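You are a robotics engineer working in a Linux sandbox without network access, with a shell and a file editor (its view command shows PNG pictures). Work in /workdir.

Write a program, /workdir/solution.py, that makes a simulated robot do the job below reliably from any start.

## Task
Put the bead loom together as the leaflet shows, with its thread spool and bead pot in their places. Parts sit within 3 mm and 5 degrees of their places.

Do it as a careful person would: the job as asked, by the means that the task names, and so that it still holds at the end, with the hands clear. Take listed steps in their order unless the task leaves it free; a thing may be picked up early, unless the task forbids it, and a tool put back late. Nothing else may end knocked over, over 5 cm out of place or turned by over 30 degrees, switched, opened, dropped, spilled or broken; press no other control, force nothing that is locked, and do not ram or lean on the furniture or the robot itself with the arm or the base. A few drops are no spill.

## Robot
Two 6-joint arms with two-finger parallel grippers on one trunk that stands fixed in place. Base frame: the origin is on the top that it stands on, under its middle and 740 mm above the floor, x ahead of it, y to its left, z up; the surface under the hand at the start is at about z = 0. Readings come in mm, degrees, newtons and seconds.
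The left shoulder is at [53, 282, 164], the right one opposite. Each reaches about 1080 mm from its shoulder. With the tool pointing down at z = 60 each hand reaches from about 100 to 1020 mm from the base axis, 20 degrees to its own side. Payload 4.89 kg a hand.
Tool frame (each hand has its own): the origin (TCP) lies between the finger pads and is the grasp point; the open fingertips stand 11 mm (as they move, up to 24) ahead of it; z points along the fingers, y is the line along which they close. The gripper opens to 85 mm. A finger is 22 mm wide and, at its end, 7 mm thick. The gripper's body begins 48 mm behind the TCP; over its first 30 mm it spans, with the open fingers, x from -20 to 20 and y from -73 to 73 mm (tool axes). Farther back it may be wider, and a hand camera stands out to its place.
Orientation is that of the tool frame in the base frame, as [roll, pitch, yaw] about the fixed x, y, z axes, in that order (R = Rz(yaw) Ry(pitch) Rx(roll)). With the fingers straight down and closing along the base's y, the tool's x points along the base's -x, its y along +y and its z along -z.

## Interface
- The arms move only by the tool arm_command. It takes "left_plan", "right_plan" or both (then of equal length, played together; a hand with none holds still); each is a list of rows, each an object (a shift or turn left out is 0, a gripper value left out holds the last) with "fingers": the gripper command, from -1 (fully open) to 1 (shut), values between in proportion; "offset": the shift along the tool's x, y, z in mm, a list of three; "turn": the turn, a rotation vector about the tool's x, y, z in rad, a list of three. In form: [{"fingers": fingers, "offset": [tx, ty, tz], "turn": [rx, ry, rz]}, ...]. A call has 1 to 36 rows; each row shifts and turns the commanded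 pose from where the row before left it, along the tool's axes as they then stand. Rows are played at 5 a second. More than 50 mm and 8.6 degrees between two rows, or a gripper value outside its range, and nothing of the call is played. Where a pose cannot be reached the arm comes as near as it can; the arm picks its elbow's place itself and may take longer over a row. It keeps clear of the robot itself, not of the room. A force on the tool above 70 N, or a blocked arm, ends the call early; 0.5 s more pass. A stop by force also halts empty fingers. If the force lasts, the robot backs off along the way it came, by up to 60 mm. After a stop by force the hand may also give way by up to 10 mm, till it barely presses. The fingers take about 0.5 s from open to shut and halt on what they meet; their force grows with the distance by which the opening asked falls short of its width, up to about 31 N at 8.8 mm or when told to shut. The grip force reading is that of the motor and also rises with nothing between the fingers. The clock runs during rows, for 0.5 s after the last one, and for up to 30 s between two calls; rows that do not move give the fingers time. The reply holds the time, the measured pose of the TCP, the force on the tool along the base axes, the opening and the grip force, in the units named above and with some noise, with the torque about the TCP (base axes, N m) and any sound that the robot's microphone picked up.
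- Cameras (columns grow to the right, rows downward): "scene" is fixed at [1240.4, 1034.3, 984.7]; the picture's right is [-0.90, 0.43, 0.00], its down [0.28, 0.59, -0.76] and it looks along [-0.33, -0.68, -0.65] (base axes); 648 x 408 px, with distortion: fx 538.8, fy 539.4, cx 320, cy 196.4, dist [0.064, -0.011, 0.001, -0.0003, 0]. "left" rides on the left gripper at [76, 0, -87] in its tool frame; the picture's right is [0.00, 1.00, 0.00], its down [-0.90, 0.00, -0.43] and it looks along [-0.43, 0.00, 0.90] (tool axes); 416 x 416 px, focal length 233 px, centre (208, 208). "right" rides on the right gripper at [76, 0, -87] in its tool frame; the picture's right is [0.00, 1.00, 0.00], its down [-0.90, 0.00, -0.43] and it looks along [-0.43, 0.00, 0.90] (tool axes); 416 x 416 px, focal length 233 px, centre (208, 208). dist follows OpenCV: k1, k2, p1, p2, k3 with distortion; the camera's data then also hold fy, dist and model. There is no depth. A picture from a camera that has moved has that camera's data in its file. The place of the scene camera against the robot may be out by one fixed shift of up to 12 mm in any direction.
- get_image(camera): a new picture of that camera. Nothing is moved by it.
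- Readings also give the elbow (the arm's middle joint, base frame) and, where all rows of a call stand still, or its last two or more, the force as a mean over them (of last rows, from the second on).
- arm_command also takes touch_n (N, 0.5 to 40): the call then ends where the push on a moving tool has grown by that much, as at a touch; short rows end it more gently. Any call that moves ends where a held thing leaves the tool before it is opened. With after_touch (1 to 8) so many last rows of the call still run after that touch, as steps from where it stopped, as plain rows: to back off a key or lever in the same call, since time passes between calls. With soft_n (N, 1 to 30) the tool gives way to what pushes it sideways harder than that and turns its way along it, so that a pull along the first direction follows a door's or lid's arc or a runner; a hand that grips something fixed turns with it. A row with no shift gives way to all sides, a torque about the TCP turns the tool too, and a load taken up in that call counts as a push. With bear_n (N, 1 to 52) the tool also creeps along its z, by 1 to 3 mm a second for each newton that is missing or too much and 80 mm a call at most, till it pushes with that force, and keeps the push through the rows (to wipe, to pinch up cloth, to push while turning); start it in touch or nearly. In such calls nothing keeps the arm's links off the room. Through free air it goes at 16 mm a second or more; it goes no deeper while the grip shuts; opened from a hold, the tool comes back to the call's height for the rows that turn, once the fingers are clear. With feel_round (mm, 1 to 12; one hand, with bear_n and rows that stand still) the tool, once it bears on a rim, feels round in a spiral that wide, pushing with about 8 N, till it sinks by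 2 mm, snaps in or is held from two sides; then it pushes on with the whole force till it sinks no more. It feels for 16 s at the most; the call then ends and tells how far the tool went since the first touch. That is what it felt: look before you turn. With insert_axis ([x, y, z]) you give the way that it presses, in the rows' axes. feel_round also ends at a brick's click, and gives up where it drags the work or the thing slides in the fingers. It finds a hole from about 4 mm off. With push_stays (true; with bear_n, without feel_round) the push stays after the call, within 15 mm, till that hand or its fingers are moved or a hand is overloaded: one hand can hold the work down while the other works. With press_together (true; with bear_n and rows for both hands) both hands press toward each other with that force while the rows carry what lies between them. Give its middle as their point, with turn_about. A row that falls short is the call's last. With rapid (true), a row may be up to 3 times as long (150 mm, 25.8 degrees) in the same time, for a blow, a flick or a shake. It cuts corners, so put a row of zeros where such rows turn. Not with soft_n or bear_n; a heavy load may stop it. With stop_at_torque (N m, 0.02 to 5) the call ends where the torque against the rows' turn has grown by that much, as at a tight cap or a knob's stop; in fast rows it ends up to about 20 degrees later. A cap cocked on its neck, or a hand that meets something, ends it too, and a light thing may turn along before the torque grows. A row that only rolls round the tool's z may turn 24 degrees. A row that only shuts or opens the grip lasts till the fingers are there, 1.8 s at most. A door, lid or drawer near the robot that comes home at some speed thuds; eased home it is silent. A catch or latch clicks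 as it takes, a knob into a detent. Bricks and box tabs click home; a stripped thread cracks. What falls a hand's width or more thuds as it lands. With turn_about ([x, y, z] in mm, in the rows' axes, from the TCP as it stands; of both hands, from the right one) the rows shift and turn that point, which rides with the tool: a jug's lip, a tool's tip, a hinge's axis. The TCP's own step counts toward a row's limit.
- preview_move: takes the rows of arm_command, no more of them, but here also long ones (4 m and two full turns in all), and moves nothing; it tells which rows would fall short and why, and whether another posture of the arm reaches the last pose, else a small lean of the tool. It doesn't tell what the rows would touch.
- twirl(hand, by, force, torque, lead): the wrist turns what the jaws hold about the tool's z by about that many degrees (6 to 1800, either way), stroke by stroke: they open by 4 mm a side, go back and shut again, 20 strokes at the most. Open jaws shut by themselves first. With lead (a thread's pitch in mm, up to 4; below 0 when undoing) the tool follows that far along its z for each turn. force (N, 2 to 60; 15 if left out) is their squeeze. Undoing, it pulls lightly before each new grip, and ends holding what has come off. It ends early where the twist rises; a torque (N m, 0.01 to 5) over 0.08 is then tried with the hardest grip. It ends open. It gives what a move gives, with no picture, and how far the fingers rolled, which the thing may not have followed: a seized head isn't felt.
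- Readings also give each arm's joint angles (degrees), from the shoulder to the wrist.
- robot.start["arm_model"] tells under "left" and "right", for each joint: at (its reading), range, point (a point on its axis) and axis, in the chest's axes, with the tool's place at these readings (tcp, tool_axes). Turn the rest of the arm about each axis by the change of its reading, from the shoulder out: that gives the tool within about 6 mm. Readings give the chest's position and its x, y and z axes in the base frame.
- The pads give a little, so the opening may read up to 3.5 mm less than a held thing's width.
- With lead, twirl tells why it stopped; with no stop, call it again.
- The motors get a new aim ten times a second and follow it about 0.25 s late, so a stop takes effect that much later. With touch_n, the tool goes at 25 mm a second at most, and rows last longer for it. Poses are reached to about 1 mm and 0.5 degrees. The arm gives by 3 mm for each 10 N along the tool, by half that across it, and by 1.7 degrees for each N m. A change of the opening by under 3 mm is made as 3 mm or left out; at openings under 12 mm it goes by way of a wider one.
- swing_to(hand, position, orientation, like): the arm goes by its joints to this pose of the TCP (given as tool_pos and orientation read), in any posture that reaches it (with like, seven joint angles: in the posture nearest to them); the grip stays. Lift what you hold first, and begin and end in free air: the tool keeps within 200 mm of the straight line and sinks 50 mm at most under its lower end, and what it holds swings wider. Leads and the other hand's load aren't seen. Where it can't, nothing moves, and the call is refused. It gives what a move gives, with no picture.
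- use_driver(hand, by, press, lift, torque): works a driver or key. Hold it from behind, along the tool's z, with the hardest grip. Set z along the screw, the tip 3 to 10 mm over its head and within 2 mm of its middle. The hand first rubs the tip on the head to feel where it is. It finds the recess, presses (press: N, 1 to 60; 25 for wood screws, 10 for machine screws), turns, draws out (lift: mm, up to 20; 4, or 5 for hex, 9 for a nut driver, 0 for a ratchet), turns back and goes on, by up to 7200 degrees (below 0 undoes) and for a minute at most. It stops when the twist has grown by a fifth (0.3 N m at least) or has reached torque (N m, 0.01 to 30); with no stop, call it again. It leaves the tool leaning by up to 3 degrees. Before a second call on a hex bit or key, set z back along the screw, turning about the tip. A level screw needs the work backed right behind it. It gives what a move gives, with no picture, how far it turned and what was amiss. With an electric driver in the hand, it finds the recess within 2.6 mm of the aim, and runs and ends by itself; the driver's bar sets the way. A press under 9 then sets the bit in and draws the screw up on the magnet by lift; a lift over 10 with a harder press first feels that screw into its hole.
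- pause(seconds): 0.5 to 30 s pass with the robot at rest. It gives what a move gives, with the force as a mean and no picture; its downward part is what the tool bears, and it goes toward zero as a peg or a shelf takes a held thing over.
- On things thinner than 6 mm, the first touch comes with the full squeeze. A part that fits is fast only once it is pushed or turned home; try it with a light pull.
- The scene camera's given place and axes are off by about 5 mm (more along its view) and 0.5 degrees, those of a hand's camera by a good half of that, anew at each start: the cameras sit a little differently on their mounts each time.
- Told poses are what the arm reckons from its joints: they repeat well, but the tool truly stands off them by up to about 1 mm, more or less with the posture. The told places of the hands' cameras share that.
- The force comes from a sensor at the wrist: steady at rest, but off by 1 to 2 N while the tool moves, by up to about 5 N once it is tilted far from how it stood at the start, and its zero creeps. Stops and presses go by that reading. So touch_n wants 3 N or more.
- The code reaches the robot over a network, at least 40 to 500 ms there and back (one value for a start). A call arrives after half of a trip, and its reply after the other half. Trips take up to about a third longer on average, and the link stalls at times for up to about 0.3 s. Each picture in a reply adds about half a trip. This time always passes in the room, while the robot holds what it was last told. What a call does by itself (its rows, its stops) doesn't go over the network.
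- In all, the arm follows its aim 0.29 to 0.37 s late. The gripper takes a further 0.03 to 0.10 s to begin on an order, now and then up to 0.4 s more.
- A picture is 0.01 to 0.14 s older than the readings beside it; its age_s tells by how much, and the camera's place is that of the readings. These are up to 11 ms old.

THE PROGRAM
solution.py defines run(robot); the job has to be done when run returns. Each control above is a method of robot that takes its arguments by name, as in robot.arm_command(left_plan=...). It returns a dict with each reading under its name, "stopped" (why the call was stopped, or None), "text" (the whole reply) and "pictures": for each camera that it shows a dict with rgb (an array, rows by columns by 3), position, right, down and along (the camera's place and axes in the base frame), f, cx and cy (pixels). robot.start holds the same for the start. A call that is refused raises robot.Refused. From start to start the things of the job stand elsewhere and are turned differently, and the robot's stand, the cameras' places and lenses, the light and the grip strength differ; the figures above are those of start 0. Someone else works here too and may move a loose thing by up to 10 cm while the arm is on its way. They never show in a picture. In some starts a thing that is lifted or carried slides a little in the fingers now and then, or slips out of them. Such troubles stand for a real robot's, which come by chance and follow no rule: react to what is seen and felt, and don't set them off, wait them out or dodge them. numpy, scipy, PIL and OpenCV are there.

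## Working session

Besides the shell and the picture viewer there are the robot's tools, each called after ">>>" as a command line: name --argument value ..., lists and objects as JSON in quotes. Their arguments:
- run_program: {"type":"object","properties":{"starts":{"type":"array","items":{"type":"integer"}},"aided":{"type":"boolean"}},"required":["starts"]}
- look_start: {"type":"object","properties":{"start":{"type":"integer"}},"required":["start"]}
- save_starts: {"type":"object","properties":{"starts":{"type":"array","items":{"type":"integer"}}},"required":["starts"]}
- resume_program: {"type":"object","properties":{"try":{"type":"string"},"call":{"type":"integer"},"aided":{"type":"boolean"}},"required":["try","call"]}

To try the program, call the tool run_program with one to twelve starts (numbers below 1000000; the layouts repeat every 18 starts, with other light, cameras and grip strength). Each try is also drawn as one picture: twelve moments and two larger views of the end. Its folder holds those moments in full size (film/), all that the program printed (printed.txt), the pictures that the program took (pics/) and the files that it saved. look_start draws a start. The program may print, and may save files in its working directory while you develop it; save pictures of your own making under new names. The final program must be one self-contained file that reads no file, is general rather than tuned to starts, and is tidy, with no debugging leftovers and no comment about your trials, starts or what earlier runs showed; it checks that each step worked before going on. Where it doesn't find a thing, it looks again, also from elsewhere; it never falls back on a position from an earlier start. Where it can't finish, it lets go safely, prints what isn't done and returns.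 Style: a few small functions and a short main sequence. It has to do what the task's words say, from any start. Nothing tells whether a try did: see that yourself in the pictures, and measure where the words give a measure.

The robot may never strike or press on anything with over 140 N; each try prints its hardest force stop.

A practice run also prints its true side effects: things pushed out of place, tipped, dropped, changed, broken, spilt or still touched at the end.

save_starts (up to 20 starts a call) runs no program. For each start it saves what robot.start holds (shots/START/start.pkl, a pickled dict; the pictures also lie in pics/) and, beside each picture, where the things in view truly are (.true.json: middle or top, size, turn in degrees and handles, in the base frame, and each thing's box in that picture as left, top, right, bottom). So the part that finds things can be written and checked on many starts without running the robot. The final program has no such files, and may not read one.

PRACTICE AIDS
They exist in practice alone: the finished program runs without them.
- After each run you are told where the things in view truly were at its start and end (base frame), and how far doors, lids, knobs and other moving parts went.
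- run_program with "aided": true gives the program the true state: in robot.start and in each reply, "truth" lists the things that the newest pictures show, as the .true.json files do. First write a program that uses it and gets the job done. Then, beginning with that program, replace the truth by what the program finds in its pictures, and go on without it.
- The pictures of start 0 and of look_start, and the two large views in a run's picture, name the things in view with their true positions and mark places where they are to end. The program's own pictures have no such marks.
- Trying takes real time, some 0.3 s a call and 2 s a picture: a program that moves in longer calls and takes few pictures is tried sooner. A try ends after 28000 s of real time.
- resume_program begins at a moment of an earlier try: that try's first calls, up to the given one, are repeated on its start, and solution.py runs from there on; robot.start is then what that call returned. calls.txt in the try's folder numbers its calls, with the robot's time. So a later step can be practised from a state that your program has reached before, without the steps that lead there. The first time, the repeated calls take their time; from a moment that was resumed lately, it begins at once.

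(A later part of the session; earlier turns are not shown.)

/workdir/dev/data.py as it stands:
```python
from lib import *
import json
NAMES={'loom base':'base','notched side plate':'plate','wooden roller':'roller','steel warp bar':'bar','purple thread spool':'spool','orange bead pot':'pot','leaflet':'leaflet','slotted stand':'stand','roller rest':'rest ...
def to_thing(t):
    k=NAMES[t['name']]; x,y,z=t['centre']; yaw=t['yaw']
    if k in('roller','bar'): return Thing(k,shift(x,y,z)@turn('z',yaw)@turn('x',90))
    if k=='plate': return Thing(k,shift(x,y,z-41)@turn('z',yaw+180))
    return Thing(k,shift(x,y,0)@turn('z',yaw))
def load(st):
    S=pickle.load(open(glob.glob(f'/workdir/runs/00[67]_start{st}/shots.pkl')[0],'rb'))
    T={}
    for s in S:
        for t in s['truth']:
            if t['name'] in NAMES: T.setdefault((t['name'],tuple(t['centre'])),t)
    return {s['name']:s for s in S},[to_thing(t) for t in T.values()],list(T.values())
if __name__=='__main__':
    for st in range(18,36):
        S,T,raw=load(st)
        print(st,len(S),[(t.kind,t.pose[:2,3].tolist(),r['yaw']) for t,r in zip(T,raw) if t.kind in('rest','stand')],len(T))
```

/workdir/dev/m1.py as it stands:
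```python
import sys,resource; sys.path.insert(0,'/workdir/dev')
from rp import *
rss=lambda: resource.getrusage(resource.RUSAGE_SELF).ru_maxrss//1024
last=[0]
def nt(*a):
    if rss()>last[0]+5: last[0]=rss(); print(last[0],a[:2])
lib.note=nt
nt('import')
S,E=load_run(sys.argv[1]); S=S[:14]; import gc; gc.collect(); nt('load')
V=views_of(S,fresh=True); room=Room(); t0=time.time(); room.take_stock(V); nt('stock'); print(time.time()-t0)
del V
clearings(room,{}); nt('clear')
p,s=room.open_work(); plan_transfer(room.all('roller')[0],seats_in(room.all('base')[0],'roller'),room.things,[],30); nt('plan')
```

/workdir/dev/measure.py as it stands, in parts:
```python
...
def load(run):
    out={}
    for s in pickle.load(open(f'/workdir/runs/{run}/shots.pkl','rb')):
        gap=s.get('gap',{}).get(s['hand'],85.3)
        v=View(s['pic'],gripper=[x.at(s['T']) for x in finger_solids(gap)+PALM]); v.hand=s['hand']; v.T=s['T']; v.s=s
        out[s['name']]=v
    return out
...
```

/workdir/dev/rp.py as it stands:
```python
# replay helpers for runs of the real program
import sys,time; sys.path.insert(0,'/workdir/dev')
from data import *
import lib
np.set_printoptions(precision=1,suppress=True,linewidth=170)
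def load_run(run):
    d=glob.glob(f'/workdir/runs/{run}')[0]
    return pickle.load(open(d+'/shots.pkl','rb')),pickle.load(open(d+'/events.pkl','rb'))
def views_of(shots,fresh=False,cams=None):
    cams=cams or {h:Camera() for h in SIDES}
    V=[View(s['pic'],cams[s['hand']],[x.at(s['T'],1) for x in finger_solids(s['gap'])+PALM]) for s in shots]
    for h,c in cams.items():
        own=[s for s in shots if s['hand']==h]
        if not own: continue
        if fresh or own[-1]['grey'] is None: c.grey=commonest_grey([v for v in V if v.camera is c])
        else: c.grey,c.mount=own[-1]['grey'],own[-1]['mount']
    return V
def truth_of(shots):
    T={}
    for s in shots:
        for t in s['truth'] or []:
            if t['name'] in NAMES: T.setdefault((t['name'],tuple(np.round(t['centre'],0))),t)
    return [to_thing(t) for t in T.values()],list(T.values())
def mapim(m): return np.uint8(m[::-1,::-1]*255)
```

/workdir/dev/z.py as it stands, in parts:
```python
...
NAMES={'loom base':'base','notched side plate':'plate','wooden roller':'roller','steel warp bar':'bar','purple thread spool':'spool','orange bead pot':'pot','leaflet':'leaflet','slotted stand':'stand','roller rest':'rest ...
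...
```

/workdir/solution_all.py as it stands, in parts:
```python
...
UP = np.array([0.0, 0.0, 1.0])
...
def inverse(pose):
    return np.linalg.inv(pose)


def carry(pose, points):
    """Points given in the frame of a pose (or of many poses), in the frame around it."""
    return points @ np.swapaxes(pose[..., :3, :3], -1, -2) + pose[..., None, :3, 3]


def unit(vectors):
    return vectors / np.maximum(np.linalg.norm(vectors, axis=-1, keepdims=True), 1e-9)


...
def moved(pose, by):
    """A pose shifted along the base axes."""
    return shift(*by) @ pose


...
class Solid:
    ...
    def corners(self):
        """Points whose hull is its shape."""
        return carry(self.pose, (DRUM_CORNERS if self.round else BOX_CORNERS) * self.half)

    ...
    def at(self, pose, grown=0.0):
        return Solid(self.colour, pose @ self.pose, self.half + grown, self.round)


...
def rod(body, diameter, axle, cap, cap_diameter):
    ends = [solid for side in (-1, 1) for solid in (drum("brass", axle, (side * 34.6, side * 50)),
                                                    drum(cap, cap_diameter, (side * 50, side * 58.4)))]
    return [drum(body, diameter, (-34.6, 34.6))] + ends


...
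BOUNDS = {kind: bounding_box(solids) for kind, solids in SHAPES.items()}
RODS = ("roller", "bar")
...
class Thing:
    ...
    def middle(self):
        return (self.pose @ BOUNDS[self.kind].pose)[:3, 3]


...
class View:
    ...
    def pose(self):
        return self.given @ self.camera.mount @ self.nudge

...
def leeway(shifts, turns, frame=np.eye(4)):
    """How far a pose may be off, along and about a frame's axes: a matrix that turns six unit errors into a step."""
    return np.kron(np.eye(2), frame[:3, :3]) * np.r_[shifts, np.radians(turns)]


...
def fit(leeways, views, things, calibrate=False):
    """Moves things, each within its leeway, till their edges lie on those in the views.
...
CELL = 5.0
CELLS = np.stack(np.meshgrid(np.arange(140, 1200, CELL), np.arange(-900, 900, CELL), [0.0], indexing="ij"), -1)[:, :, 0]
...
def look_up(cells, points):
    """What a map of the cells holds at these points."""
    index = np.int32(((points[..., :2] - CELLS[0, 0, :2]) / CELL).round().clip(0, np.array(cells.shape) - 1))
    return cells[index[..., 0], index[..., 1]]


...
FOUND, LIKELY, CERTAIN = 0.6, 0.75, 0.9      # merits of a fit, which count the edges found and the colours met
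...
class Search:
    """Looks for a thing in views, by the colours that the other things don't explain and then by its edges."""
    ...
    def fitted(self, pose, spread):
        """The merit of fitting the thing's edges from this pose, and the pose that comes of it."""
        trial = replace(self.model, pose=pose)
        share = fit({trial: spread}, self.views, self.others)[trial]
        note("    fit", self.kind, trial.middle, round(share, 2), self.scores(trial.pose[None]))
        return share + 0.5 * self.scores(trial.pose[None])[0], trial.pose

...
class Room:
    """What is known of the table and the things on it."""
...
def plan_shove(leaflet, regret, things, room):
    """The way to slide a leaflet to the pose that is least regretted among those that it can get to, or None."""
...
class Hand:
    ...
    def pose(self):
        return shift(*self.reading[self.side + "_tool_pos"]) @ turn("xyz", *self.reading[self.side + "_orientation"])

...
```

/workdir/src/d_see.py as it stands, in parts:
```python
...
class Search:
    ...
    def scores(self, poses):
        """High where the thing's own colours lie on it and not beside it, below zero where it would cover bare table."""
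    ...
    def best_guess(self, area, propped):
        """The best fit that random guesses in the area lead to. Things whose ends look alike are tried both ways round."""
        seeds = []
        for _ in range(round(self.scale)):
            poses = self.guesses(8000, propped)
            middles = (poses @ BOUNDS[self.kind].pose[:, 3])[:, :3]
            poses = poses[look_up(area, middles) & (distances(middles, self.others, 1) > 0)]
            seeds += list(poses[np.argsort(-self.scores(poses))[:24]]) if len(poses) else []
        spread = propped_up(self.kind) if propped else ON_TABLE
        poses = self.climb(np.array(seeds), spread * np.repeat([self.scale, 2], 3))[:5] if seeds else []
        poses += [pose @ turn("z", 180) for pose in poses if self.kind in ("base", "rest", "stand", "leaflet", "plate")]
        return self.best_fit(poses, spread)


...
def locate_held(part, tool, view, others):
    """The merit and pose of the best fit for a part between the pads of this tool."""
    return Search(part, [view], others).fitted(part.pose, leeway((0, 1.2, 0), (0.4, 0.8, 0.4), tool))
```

```bash
cd /workdir; python3 - <<'E'
import glob,re
for d in sorted(glob.glob('runs/023*')+glob.glob('runs/022*')):
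    ls=open(d+'/log.txt').read().split('\n'); kind=None
    for i,l in enumerate(ls):
        w=l.split()
        if 'PLAN' in l: kind=w[3]; plan=l
        if 'first touch' in l[:18] and kind in('roller','bar') and float(w[-1])>4:
            print('==',d[-3:],re.sub(r'np.float64|array|\s+',' ',plan[15:])[:200])
            j=[k for k in range(i) if 'AUDIT before grip' in ls[k]][-1]
            for x in ls[j:i+4]:
                if 'AUDIT' in x or 'touch ' in x[:18] or 'height' in x[:14]: print('    ',x[5:110])
            print('    ',re.findall(r'\] *\[?([^\]]*)\]|\} \[([^\]]*)\]',ls[i-1])[0],re.findall(r'\]\} \[([^\]]*)\]',ls[i+1]),ls[i+1][-62:-1] if 0 else ls[i+1].split('hand):')[-1][:50])
E
```

```text
== t84 roller ('left',  (1.3),  ([894.2, 500.3, 11.5]),  ([807. , 196.3, 56. ]),  ([ 0., 0., -1.]),  ([ 0., -0., -1.])) []
     AUDIT before grip roller:-1.1,0.3,0.5/0.4
     AUDIT aiming roller:2.1,-0.6,0.3/0.1 base:-0.4,-0.5,0.0/0.2
     AUDIT aiming roller:2.4,-0.6,0.9/0.1 base:-0.8,-0.4,0.0/0.1
     first touch 18.3
     height 11.2
     ('', '806.7 196.   91.6') ['811.1 195.3  84.4']  it sank and bears again, or is held from two side
== t84 roller ('left',  (2.2),  ([888.1, 528.7, 11.5]),  ([804.9, 196.7, 56. ]),  ([ 0.2, 0. , -1. ]),  ([-0.2, 0.3, -0.9])) []
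     AUDIT before grip roller:-1.2,0.3,-0.5/0.4
     AUDIT aiming roller:0.3,-0.2,-0.3/-0.4 base:-1.2,-0.2,0.0/0.6
     AUDIT aiming roller:-0.2,-0.2,-0.0/-0.4 base:-0.9,-0.3,0.0/0.7
     first touch 17.4
     height -0.0
     ('', '807.7 189.7  90.9') ['806.8 191.6  73.4']  676 left 660.0 2 {'bear_n': 3, 'feel_round': 4, '
== t88 bar ('left',  (3.9),  ([824.7, 395.5, 6. ]),  ([824.9, -78.5, 82.5]),  ([-0., -0., -1.]),  ([ 0.1, -0.2, -1. ])) []
     AUDIT before grip bar:1.3,-1.7,0.0/-0.4
     AUDIT aiming bar:-1.7,-1.4,0.1/-0.0 base:1.7,-1.1,0.0/-0.3
     AUDIT aiming bar:-1.4,-1.6,0.2/0.4 base:1.4,-1.5,0.0/-0.3
     first touch 11.3
     height 5.8
     ('', '823.5 -73.  113.8') ['816.3 -76.5 108.3']  it sank and bears again, or is held from two side
== t96 roller ('left',  (11.1),  ([1002.3, 50.9, 11.5]),  ([861. , 47.2, 56. ]),  ([ 0.3, -0.2, -0.9]),  ([ 0.2, -0.1, -1. ])) []
     AUDIT before grip roller:1.5,1.1,0.5/-0.1
     AUDIT aiming roller:2.4,0.2,0.7/-0.3 base:0.3,0.5,0.0/-0.4
     AUDIT aiming roller:2.8,-0.1,0.6/-0.2 base:0.5,0.1,0.0/-0.4
     first touch 10.8
     height 2.1
     ('', '843.2  52.6  89.5') ['847.3  56.3  81.1']  702 left 652.8 2 {'bear_n': 3, 'feel_round': 4, '
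== 100 roller ('left',  (3.4),  ([770.1, 314.2, 11.5]),  ([ 799. , -126.7, 56. ]),  ([-0.2, 0.3, -0.9]),  ([ 0.4, -0.1, -0.9])) []
     AUDIT before grip roller:1.3,-1.1,0.5/-0.1
     AUDIT aiming roller:-1.9,-0.1,0.3/-0.5 base:0.0,-1.8,0.0/-0.2
     AUDIT aiming roller:-2.1,0.3,0.1/0.0 base:0.0,-1.9,0.0/-0.3
     first touch 17.9
     height 7.3
     ('', ' 791.7 -124.9   93.3') [' 790.  -122.2   82.7']  it sank and bears again, or is held from two side
== 101 bar ('right',  (18.0),  ([856.7, 210.6, 12. ]),  ([ 832.6, -183.2, 82.5]),  ([ 0.7, -0.1, -0.7]),  ([ 0.6, 0.1, -0.8])) []
     AUDIT before grip bar:2.6,-1.8,-0.0/-1.2
     AUDIT aiming bar:1.7,-0.2,0.2/-2.3 base:-0.1,-0.1,0.0/-0.2
     AUDIT aiming bar:1.8,0.2,-0.0/-2.3 base:0.0,-0.0,0.0/-0.2
     first touch 8.7
     height 0.5
     ('', ' 799.1 -188.3  114. ') [' 796.2 -188.8  104.5']  it sank and bears again, or is held from two side
== 103 roller ('left',  (5.2),  ([821.5, 443.5, 11.5]),  ([983.5, -88.2, 56. ]),  ([-0.1, 0.2, -1. ]),  ([ 0.6, -0.1, -0.8])) []
     AUDIT before grip roller:-0.1,-1.7,-0.5/-0.4
     AUDIT aiming roller:-0.1,1.5,-1.1/0.2 base:-1.2,-1.2,0.0/0.2
     AUDIT aiming roller:-0.6,1.2,-1.3/0.3 base:-1.4,-1.4,0.0/0.2
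     first touch 16.5
     height -0.8
     ('', '969.5 -84.3  88.8') ['969.3 -80.9  71.5']  it sank and bears again, or is held from two side
== 103 bar ('left',  (3.8),  ([819.2, 200.9, 6. ]),  ([760.1, -96.5, 82.5]),  ([-0., 0., -1.]),  ([ 0.1, 0. , -1. ])) []
     AUDIT before grip bar:-0.6,-1.2,0.0/-0.5
     AUDIT aiming bar:0.1,1.5,0.2/0.3 base:0.3,-2.0,0.0/0.3
     AUDIT aiming bar:-0.0,1.9,0.3/-0.2 base:0.3,-2.3,0.0/0.2
     first touch 11.6
     height 11.8
     ('', '760.2 -98.3 114.5') ['758.5 -92.3 114.7'] 1409 left 932.3 2 {'bear_n': 3, 'feel_round': 4, '
== 104 bar ('left',  (3.7),  ([767.2, 297.1, 6. ]),  ([755.8, 124. , 82.5]),  ([-0., -0., -1.]),  ([ 0., 0., -1.])) []
     AUDIT before grip bar:0.6,0.9,0.0/0.7
     AUDIT aiming bar:-0.0,-1.3,-0.3/0.0 base:2.2,1.9,0.0/-0.2
     AUDIT aiming bar:-0.4,-0.7,0.5/0.5 base:1.8,1.9,0.0/-0.1
     first touch 10.9
     height 10.2
     ('', '757.4 126.  113.9') ['756.5 123.5 113.2'] 1212 left 887.4 2 {'bear_n': 3, 'feel_round': 4, '
== 105 roller ('left',  (4.8),  ([926.9, 179.3, 16.8]),  ([ 750.1, -165.9, 56. ]),  ([ 0.2, 0.3, -0.9]),  ([ 0.3, 0.1, -1. ])) []
     AUDIT before grip roller:1.1,1.6,-0.2/-1.1
     AUDIT aiming roller:0.7,-0.2,0.3/-1.0 base:-0.5,1.0,0.0/-0.2
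     AUDIT aiming roller:1.0,-0.6,0.3/-1.0 base:-1.0,1.0,0.0/-0.1
     first touch 19.0
     height 17.4
     ('', ' 733.4 -158.9   92.2') [' 738.6 -160.9   90.6'] 1648 left 1098.1 2 {'bear_n': 3, 'feel_round': 4, 
== 105 roller ('left',  (14.5),  ([954.1, 361.2, 14.8]),  ([920.1, 20.1, 56. ]),  ([ 0.3, 0.6, -0.8]),  ([ 0.3, -0.7, -0.7])) []
     AUDIT before grip roller:0.1,-0.5,-0.2/0.1
     AUDIT aiming roller:0.2,-0.1,-0.2/-0.2 base:-1.9,2.0,0.0/-0.2
     AUDIT aiming roller:0.6,-0.2,0.4/-0.2 base:-2.0,2.0,0.0/-0.3
     first touch 17.6
     height 16.9
     ('', '910.2  39.5  92.2') ['908.6  34.8  91.5'] 1802 left 1331.9 2 {'bear_n': 3, 'feel_round': 4, 
== 105 roller ('left',  (2.0),  ([784.5, 134.9, 11.5]),  ([919.6, 20.2, 56. ]),  ([ 0.2, 0.1, -1. ]),  ([ 0.3, 0.1, -1. ])) []
     AUDIT before grip roller:-0.5,1.8,-0.5/-0.5
     AUDIT aiming roller:0.2,-1.0,-0.1/0.6 base:-1.3,0.8,0.0/-0.3
     AUDIT aiming roller:0.7,-0.6,0.5/-0.5 base:-1.2,0.9,0.0/-0.4
     first touch 17.4
     height 7.9
     ('', '912.8  17.7  91.3') ['912.9  17.5  81.9']  it sank and bears again, or is held from two side
== 109 roller ('left',  (0.9),  ([925.2, 238.3, 22. ]),  ([767. , -78.3, 56. ]),  ([-0., 0., -1.]),  ([-0., 0., -1.])) []
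     AUDIT before grip roller:1.6,0.7,-0.1/-0.5
     AUDIT aiming roller:-1.5,0.5,-0.5/-0.2 base:1.6,0.6,0.0/-0.1
     AUDIT aiming roller:-2.0,0.8,-0.6/-0.2 base:1.5,0.6,0.0/-0.2
     first touch 17.4
     height 8.2
     ('', '766.8 -79.1  87.7') ['763.7 -77.4  78.5']  it sank and bears again, or is held from two side
```

```bash
cd /workdir; cat > dev/a1.py <<'E'
# collects the rod aiming shots
import sys; sys.path.insert(0,'/workdir/dev')
from rp import *
out=[]
for d in sorted(glob.glob('/workdir/runs/019*')+glob.glob('/workdir/runs/02*')):
    name=d.split('/')[-1]
    try: S,E=load_run(name)
    except Exception: continue
    if not S[0]['truth']: continue
    last=None
    for n,e in enumerate(E):
        if e['tag']=='before grip': last=e
        if e['tag']!='aiming' or len(e['which'])<2 or E[n-1]['tag']!='aiming': continue
        out.append(dict(run=name,e=e,s=S[e['shot']-1],e0=E[n-1],s0=S[E[n-1]['shot']-1],g=last,sg=S[last['shot']-1]))
pickle.dump(out,open('/tmp/aims.pkl','wb')); print(len(out))
E
cat > dev/a2.py <<'E'
import sys; sys.path.insert(0,'/workdir/dev')
from rp import *
lib.note=lambda *a:None
A=pickle.load(open('/tmp/aims.pkl','rb')); R={}; names=[]
for a in A:
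    e,s=a['e'],a['s']; th=[Thing(k,p) for k,p in e['things']]; rod,base=th[e['which'][0]],th[e['which'][1]]
    if rod.kind not in RODS or base.kind!='base': continue
    v=views_of([s])[0]; tool=s['T']
    pl=sorted([t for t in th if t.kind=='plate'],key=lambda t:np.linalg.norm(t.middle-rod.middle))[:2]
    def true(t):
        c=[x for x in s['truth'] if NAMES.get(x['name'])==t.kind]
        c=min(c,key=lambda x:np.linalg.norm(x['centre']-t.middle),default=None)
        return c if c and np.linalg.norm(c['centre']-t.middle)<12 else None
    tr=[true(t) for t in [rod]+pl]
    if None in tr: continue
    ax=base.pose[:3,1]*np.sign(base.pose[:3,1]@tool[:3,0]); ac=np.cross(UP,ax)
    def err(r,ps):
        dr=r.middle-tr[0]['centre']; dp=np.mean([p.middle-t['centre'] for p,t in zip(ps,tr[1:])],0)
        return dr@ax,dp@ax,(dr-dp)@ax,(dr-dp)@ac
    others=[t for t in th if t is not rod]
    R.setdefault('A',[]).append(err(rod,pl)); names.append(a['run'][-3:]+rod.kind[0])
    m,p=Search(rod,[v],others).fitted(rod.pose,leeway((3,1.2,0),(0.4,0.8,0.4),tool)); r2=Thing(rod.kind,p)
    R.setdefault('B',[]).append(err(r2,pl))
    th2=[r2 if t is rod else t for t in th]
    p2=[Thing('plate',p.pose) for p in pl]; th3=[t for t in th2 if t not in pl]+p2
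    fit({p:leeway((3,3,0),(0,0,0.5)) for p in p2},[v],th3)
    R.setdefault('D',[]).append(err(r2,p2))
    near=min(range(2),key=lambda i:np.linalg.norm(pl[i].middle-v.eye))
    R.setdefault('Dn',[]).append(err(r2,[Thing('plate',moved(p.pose,p2[near].middle-pl[near].middle)) for p in pl]))
    pair=Thing('plate',pl[0].pose,[Thing('plate',inverse(pl[0].pose)@pl[1].pose)])
    fit({pair:leeway((3,3,0),(0,0,0.5))},[v],[t for t in th2 if t not in pl]+[pair])
    p3=[Thing('plate',pair.pose),Thing('plate',pair.pose@pair.parts[0].pose)]
    R.setdefault('C',[]).append(err(r2,p3)); R.setdefault('C0',[]).append(err(rod,p3))
np.set_printoptions(precision=2)
for k,v in R.items():
    v=np.array(v)
    for kind in 'rb':
        m=np.array([n[-1]==kind for n in names]); w=v[m]
        print(k,kind,len(w),'mean',w.mean(0),'sd',w.std(0),'>2:',(abs(w[:,2])>2).sum(),'max',abs(w[:,2:]).max(0))
pickle.dump((names,R),open('/tmp/a2.pkl','wb'))
E
export OMP_NUM_THREADS=1; python3 dev/a1.py; time python3 dev/a2.py
```

```text
369
A r 75 mean [-0.79 -0.35 -0.44 -0.07] sd [1.19 1.14 1.15 0.56] >2: 8 max [3.48 1.25]
A b 67 mean [ 0.01 -0.46  0.46 -0.15] sd [1.27 1.01 1.17 0.54] >2: 6 max [3.64 1.78]
B r 75 mean [-0.58 -0.35 -0.23 -0.11] sd [1.08 1.14 0.67 0.53] >2: 1 max [2.86 1.3 ]
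B b 67 mean [-0.52 -0.46 -0.07 -0.15] sd [1.11 1.01 0.66 0.5 ] >2: 1 max [2.58 1.78]
D r 75 mean [-0.58 -0.52 -0.06 -0.11] sd [1.08 1.18 0.72 0.53] >2: 2 max [2.42 1.51]
D b 67 mean [-0.52 -0.63  0.1  -0.14] sd [1.11 0.98 0.64 0.47] >2: 1 max [2.09 1.67]
Dn r 75 mean [-0.58 -0.36 -0.23 -0.1 ] sd [1.08 1.15 0.65 0.49] >2: 1 max [2.94 1.43]
Dn b 67 mean [-0.52 -0.48 -0.04 -0.09] sd [1.11 1.06 0.68 0.46] >2: 1 max [2.48 1.58]
C r 75 mean [-0.58 -0.33 -0.25 -0.11] sd [1.08 1.15 0.65 0.54] >2: 1 max [2.91 1.57]
C b 67 mean [-0.52 -0.47 -0.05 -0.13] sd [1.11 1.05 0.66 0.45] >2: 1 max [2.42 1.57]
C0 r 75 mean [-0.79 -0.33 -0.46 -0.07] sd [1.19 1.15 1.14 0.6 ] >2: 9 max [3.53 1.93]
C0 b 67 mean [ 0.01 -0.47  0.48 -0.13] sd [1.27 1.05 1.19 0.51] >2: 6 max [3.6  1.56]
real	0m28.749s
user	0m27.953s
sys	0m0.354s
```

```bash
cd /workdir; cat > dev/a3.py <<'E'
import sys; sys.path.insert(0,'/workdir/dev')
from rp import *
lib.note=lambda *a:None
A=pickle.load(open('/tmp/aims.pkl','rb')); R={}
for a in A:
    e,s=a['e'],a['s']; th=[Thing(k,p) for k,p in e['things']]; part,base=th[e['which'][0]],th[e['which'][1]]
    if base.kind!='base': continue
    v=views_of([s])[0]; tool=s['T']
    def true(t):
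        c=[x for x in s['truth'] if NAMES.get(x['name'])==t.kind]
        return min(c,key=lambda x:np.linalg.norm(x['centre']-t.middle),default=None)
    tp,tb=true(part),true(base)
    if not tp or not tb: continue
    slid=abs(tp['centre'][2]-part.middle[2])>2.5 or (part.kind not in RODS and tp['tilt']>2)
    ax=unit(tool[:3,0]*[1,1,0]); ac=np.cross(UP,ax)
    def err(p):
        d=(Thing(part.kind,p).middle-tp['centre'])-(base.middle-tb['centre']); return d@ax,d@ac
    others=[t for t in th if t is not part]
    row=[*err(part.pose)]
    for sx in (1,3):
        m,p=Search(part,[v],others).fitted(part.pose,leeway((sx,1.2,0),(0.4,0.8,0.4),tool)); row+=[*err(p if m>FOUND else part.pose)]
    R.setdefault((part.kind,bool(slid)),[]).append(row)
np.set_printoptions(precision=2)
for k,v in sorted(R.items()):
    v=np.array(v); print(k,len(v),'mean',v.mean(0),'sd',v.std(0),'max',abs(v).max(0))
E
export OMP_NUM_THREADS=1; time python3 dev/a3.py
```

```text
('bar', False) 67 mean [ 0.55 -0.16  0.15 -0.17  0.03 -0.17] sd [1.3  0.69 0.91 0.63 0.81 0.64] max [4.24 1.87 2.61 1.85 2.88 1.87]
('plate', False) 129 mean [0.5  0.08 0.55 0.09 0.62 0.09] sd [1.42 0.48 1.28 0.48 1.34 0.48] max [5.73 1.2  5.04 1.16 4.79 1.16]
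('plate', True) 25 mean [2.11 0.15 1.82 0.12 1.75 0.12] sd [2.41 0.93 2.13 0.82 2.01 0.82] max [8.21 2.76 6.92 2.44 6.92 2.44]
('pot', False) 33 mean [0.43 0.05 0.27 0.04 0.17 0.02] sd [1.27 0.56 1.13 0.58 1.09 0.6 ] max [2.7  1.34 2.47 1.49 2.47 1.49]
('pot', True) 4 mean [-0.11  0.12 -0.11  0.12 -0.11  0.12] sd [0.99 0.48 0.99 0.48 0.99 0.48] max [1.56 0.87 1.56 0.87 1.56 0.87]
('roller', False) 75 mean [-0.57 -0.08 -0.45 -0.09 -0.42 -0.09] sd [1.27 0.64 0.93 0.6  0.9  0.6 ] max [3.51 1.77 3.25 1.79 3.25 1.79]
('spool', False) 36 mean [-0.37  0.04 -0.38  0.05 -0.38  0.04] sd [1.15 0.42 0.81 0.42 0.78 0.42] max [2.84 1.22 1.87 1.08 1.47 1.14]
real	0m49.995s
user	0m47.976s
sys	0m1.479s
```

```bash
cd /workdir; python3 - <<'E'
def sub(f,a,b):
    s=open(f).read(); assert s.count(a)==1,(f,a,s.count(a)); open(f,'w').write(s.replace(a,b))
sub('src/d_see.py','''    """The merit and pose of the best fit for a part between the pads of this tool."""
    return Search(part, [view], others).fitted(part.pose, leeway((0, 1.2, 0), (0.4, 0.8, 0.4), tool))''',
'''    """The merit and pose of the best fit for a part between the pads of this tool. Only a rod shows its place along them."""
    along = 2.5 if part.kind in RODS else 0
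    return Search(part, [view], others).fitted(part.pose, leeway((along, 1.2, 0), (0.4, 0.8, 0.4), tool))''')
sub('src/d_see.py','''            seeds += list(poses[np.argsort(-self.scores(poses))[:24]]) if len(poses) else []
''','''            scores = [score for first in range(0, len(poses), 250) for score in self.scores(poses[first:first + 250])]
            seeds += list(poses[np.argsort(scores)[::-1][:24]])
''')
E
OMP_NUM_THREADS=1 python3 dev/m1.py 023_start102; grep -B14 -A8 "SETBACK the leaflet" runs/023_start106/log.txt | cut -c1-150;  grep -B12 -A1 "SETBACK the right" runs/023_start108/log.txt | cut -c1-250; grep -B12 "SETBACK the bar is not" runs/023_start100/log.txt | cut -c1-250
```

```text
88 ('import',)
126 ('load',)
342 ('    fit', 'base')
75.04013800621033
1453 right 1054.6 12 {} [ 437.2 -239.   318.1] 44.8 [-0.2, 0.9, 0.4] 
1453 shot 90
1453 AUDIT shoved leaflet:-1.2,0.2,0.0/-0.1
1458 right 1062.1 16 {} [ 400.5 -559.2  449.5] 44.8 [-0.2, 0.8, -0.5] 
1458 left 1063.7 2 {} [400.5 560.6 447.9] 45.1 [0.0, -0.6, 0.0] 
1459 left 1066.4 8 {} [430.9 476.2 314.4] 45.1 [0.0, -0.8, 1.2] 
1460 shot 91
1460 AUDIT before pinch leaflet:-1.6,1.2,0.0/0.0
1461 left 1069.2 6 {} [424.6 495.3 279.8] 45.1 [0.2, -0.8, 1.1] 
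1462 left 1072.6 12 {'touch_n': 4} [416.2 516.2 240.7] 45.1 [0.6, -1.1, 1.0] 
1462 left 1074.4 2 {} [416.3 516.1 240.6] 2.9 [1.0, -1.2, 1.0] 
1464 left 1076.8 7 {} [417.  515.8 252.9] 2.9 [0.2, -1.0, -2.2] 
1468 left 1084.8 35 {} [592.7 238.4 254.5] 14.1 [1.0, 9.8, 8.0] 
1469 left 1086.5 11 {'touch_n': 5} [592.4 238.6 255.3] 12.8 [1.0, 3.0, 2.5] stopped in row 4 (left hand): the force on the tool changed by as much as 
1469 SETBACK the leaflet did not get to its place
1470 left 1088.0 39 {'touch_n': 4} [592.4 238.5 255.3] 12.5 [1.3, 3.5, 2.6] stopped in row 3 (left hand): the force on the tool changed by as much as 
1471 left 1089.6 2 {} [592.6 237.7 255.4] 24.8 [1.0, 0.6, 0.6] 
1472 left 1092.5 9 {} [621.9 235.4 301.4] 24.8 [1.4, 0.4, 0.4] 
1473 shot 92
1474 left 1094.7 2 {} [621.9 235.4 301.4] 0.0 [1.3, 0.5, 0.4] 
1475 left 1099.0 16 {} [429.9 272.  450.1] 0.0 [0.1, -0.5, -0.4] 
1476 shot 93
1477 left 1102.3 8 {} [473.8 482.3 429.3] 0.0 [0.8, -0.4, 0.1] 
 990     fit spool [1000.1 -102.6   19. ] 0.75 [0.2]
 990     fit spool [1000.1 -102.6   19. ] 0.76 [0.2]
 991     fit spool [1000.1 -102.6   19. ] 0.75 [0.2]
 991     fit spool [1000.1 -102.6   19. ] 0.75 [0.2]
 991   locate spool 0.85 [1000.1 -102.6    0.     0.     0.  -127.3]
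 991 AUDIT before grip spool:1.1,2.4,0.0/0.0
 991 right 438.4 2 {} [ 980.9 -110.2   76.6] 48.1 [0.5, -0.2, 0.4] 
 992 right 441.5 12 {'touch_n': 4} [ 996.6 -104.    35.1] 48.1 [0.6, 0.4, 0.6] 
 993 right 442.8 2 {} [ 996.7 -104.    35.3] 31.9 [0.4, 0.0, 0.6] 
 994 right 446.1 13 {} [ 996.6 -104.7   91.2] 31.9 [0.6, 0.0, -0.1] 
1004 right 450.0 9 {} [ 996.2 -104.4  116.2] 31.9 [0.4, -0.1, 0.0] 
1006 ==== ASIDE [ 680.   -75.     0.     0.     0.  -150.3]
1010 SETBACK the right arm has no free way
1013 right 456.7 29 {'touch_n': 4} [ 996.6 -103.8   35.4] 31.9 [0.7, 0.0, 1.5] stopped in row 25 (right hand): the force on the tool changed by as much as was asked; the commanded pose now 
1424 ==== PLAN bar ('left', np.float64(8.5), array([960.5, 411.7,   6. ]), array([951.7,  34.6,  82.5]), array([ 0.2, -0.3, -0.9]), array([ 0.3, -0.2, -0.9])) []
1425 left 853.7 2 {} [638.6 181.4 314.9] 26.0 [-0.6, 0.8, 0.2] 
1426 left 857.2 14 {} [940.2 449.9  82.2] 26.0 [0.3, -2.1, -0.1] 
1427 shot 89
1427     fit bar [960.2 411.5   6. ] 0.0 [-0.5]
1427     fit bar [960.2 411.5   6. ] 0.0 [-0.5]
1427     fit bar [957.6 361.3   6. ] 0.2 [0.1]
1427     fit bar [958.6 360.5   9.9] 0.14 [0.1]
1427     fit bar [966.9 347.5   9.9] 0.22 [-0.1]
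1427     fit bar [966.8 347.5  11. ] 0.2 [-0.1]
1427     fit bar [954.4 368.6   9.9] 0.12 [-0.]
1427   locate bar 0.19 [ 958.6  360.5    9.9   94.9    0.2 -154. ]
1427 SETBACK the bar is not where it should be
```

```bash
cd /workdir; cat > dev/w1.py <<'E'
import sys; sys.path.insert(0,'/workdir/dev')
from rp import *
lib.note=lambda *a:None
S,E=load_run('023_start106')
for i in (90,91,92,93,99):
    print(i,[(t['name'],t['centre'],t['yaw'],t['tilt']) for t in S[i]['truth'] if t['name'] in('leaflet','loom base','roller rest','slotted stand') or 'tray' in t['name']])
e=[e for e in E if e['tag']=='before pinch'][-1]
th=[Thing(*t) for t in e['things']]; room=Room(); room.things=th; s=[e for e in E if e['tag']=='survey'][0]; room.top,room.ground=s['top'],s['ground']
lf=th[e['which'][0]]; home=[p for k,p in s['things']][e['which'][0]]
sh=plan_shove(lf,near(home),th,room); print(sh.side,np.c_[sh.way[:,:2,3],np.degrees(np.arctan2(sh.way[:,1,0],sh.way[:,0,0]))][::3].T)
im=np.dstack([np.uint8(room.ground*120+room.top*60)]*3); im=cv2.resize(im,None,fx=3,fy=3,interpolation=0)
def px(P): return np.int32(((P[:,:2]-CELLS[0,0,:2])/CELL*3+1)[:,::-1])
for t in th: cv2.polylines(im,[cv2.convexHull(px(BOUNDS[t.kind].at(t.pose).corners()))],True,(0,255,0))
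for p in sh.way[::3]: cv2.polylines(im,[cv2.convexHull(px(BOUNDS['leaflet'].at(p).corners()))],True,(0,0,255))
im=im[::-1,::-1]; r=cv2.resize(S[92]['pic']['rgb'][:,:,::-1],(im.shape[0],)*2)
cv2.imwrite('/tmp/v1.png',np.hstack([im[:,:800],r]))
E
OMP_NUM_THREADS=1 python3 dev/w1.py
```

```text
90 [('loom base', [794.0, 8.0, 26.0], -69.0, 0), ('leaflet', [523.0, -236.0, 133.0], 92.0, 0), ('small stone tray', [250.0, -252.0, 6.0], -90.0, 0), ('leaflet', [404.0, 554.0, 133.0], -160.0, 0)]
91 [('loom base', [794.0, 8.0, 26.0], -69.0, 0), ('leaflet', [404.0, 554.0, 133.0], -160.0, 0)]
92 [('loom base', [794.0, 8.0, 26.0], -69.0, 0), ('leaflet', [546.0, 257.0, 133.0], -122.0, 0), ('roller rest', [930.0, 305.0, 12.0], 90.0, 0)]
93 [('loom base', [794.0, 8.0, 26.0], -69.0, 0), ('leaflet', [546.0, 257.0, 133.0], -122.0, 0)]
99 [('loom base', [794.0, 8.0, 26.0], -69.0, 0), ('leaflet', [523.0, -236.0, 133.0], 92.0, 0)]
left [[ 545.4  548.4  555.3  555.4  555.4]
 [ 255.7  252.7  245.8  242.7  235.8]
 [-122.4 -122.  -112.3  -97.7  -92.4]]
```

View /tmp/v1.png

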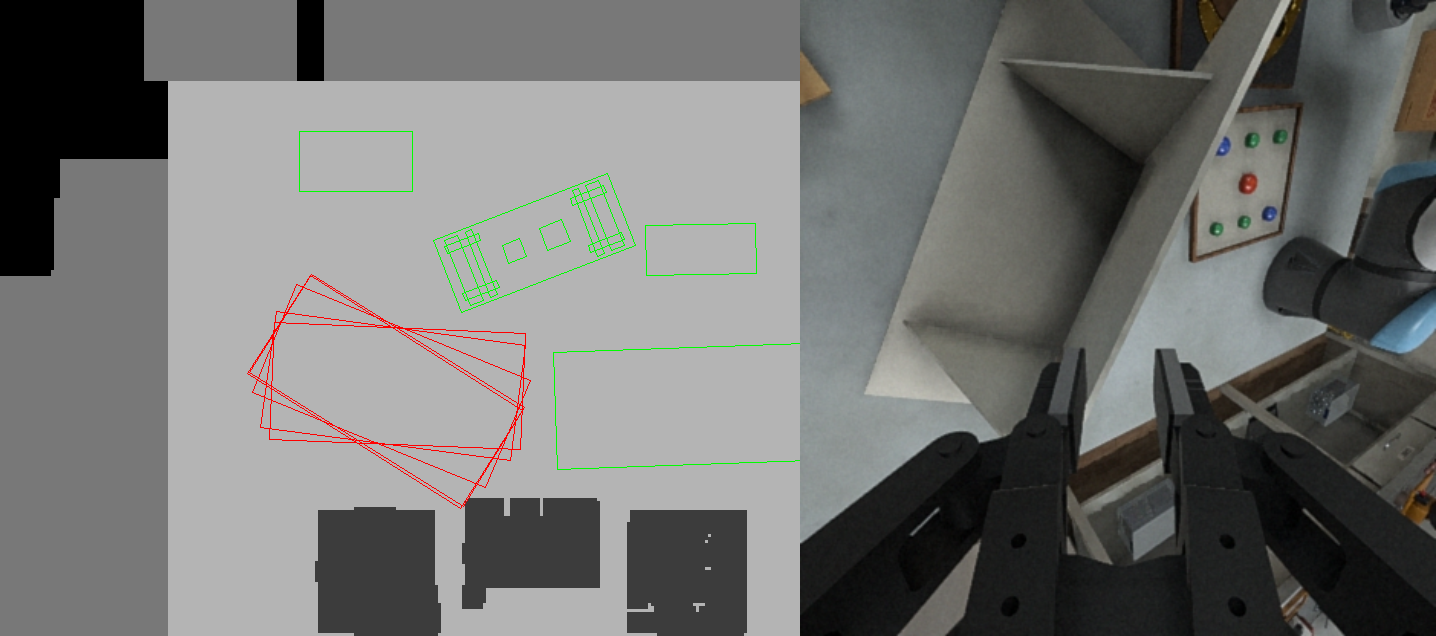

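```bash
cd /workdir; sed -i "s/e\['tag'\]=='before pinch'\]\[-1\]/e['tag']=='before pinch'][-2]/; s/for i in (90,91,92,93,99):/for i in ():/" dev/w1.py; cat >> dev/w1.py <<'E'
cl=ndimage.distance_transform_edt(room.ground)*CELL-CELL
def rim(p):
    b=BOUNDS['leaflet']; c=b.corners()[[0,2,6,4,0]]; P=np.vstack([np.linspace(a,b_,40) for a,b_ in zip(c,c[1:])]); return carry(p,P)
print([int(look_up(cl,rim(p)).min()) for p in sh.way])
print({t['name']:(t['centre'],t['size'],t['yaw']) for s in S[:14] for t in s['truth'] if t['name'] not in NAMES and 'gem' not in t['name']})
bl=ndimage.label(~room.ground&room.top)[0]
for sl in ndimage.find_objects(bl): c=CELLS[sl]; print(c[0,0,:2],c[-1,-1,:2])
E
OMP_NUM_THREADS=1 python3 dev/w1.py
```

```text
left [[ 402.6  409.3  442.6  472.6  502.6  532.   542.6  542.6  542.6  542.6  542.6  542.6  542.6  542.6  545.7  552.6]
 [ 554.6  554.6  554.6  554.5  543.9  514.6  484.6  454.6  424.6  394.6  364.6  334.6  304.6  274.6  245.2  234.6]
 [-160.  -160.  -160.  -158.1 -145.  -130.  -115.  -101.5  -95.3  -95.   -95.   -95.   -95.   -95.   -93.5  -90. ]]
[15, 15, 15, 15, 15, 17, 20, 20, 20, 15, 5, 5, 16, 21, 23, 20, 9, 0, 15, 25, 40, 50, 60, 65, 70, 74, 75, 75, 75, 75, 73, 67, 62, 58, 55, 55, 55, 55, 55, 55, 55, 60, 65, 75, 85, 85, 85]
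{'jump ring wire spool': ([400.0, -720.0, 75.0], [64.0, 64.0, 30.0], -180.0), 'red sorting dish': ([270.0, -860.0, 76.0], [110.0, 105.0, 31.0], -180.0), 'jar lid': ([500.0, -940.0, 128.0], [64.0, 64.0, 4.0], 180.0)}
[ 140. -345.] [ 345. -150.]
[140. 165.] [350. 370.]
[ 185. -100.] [365. 125.]
```

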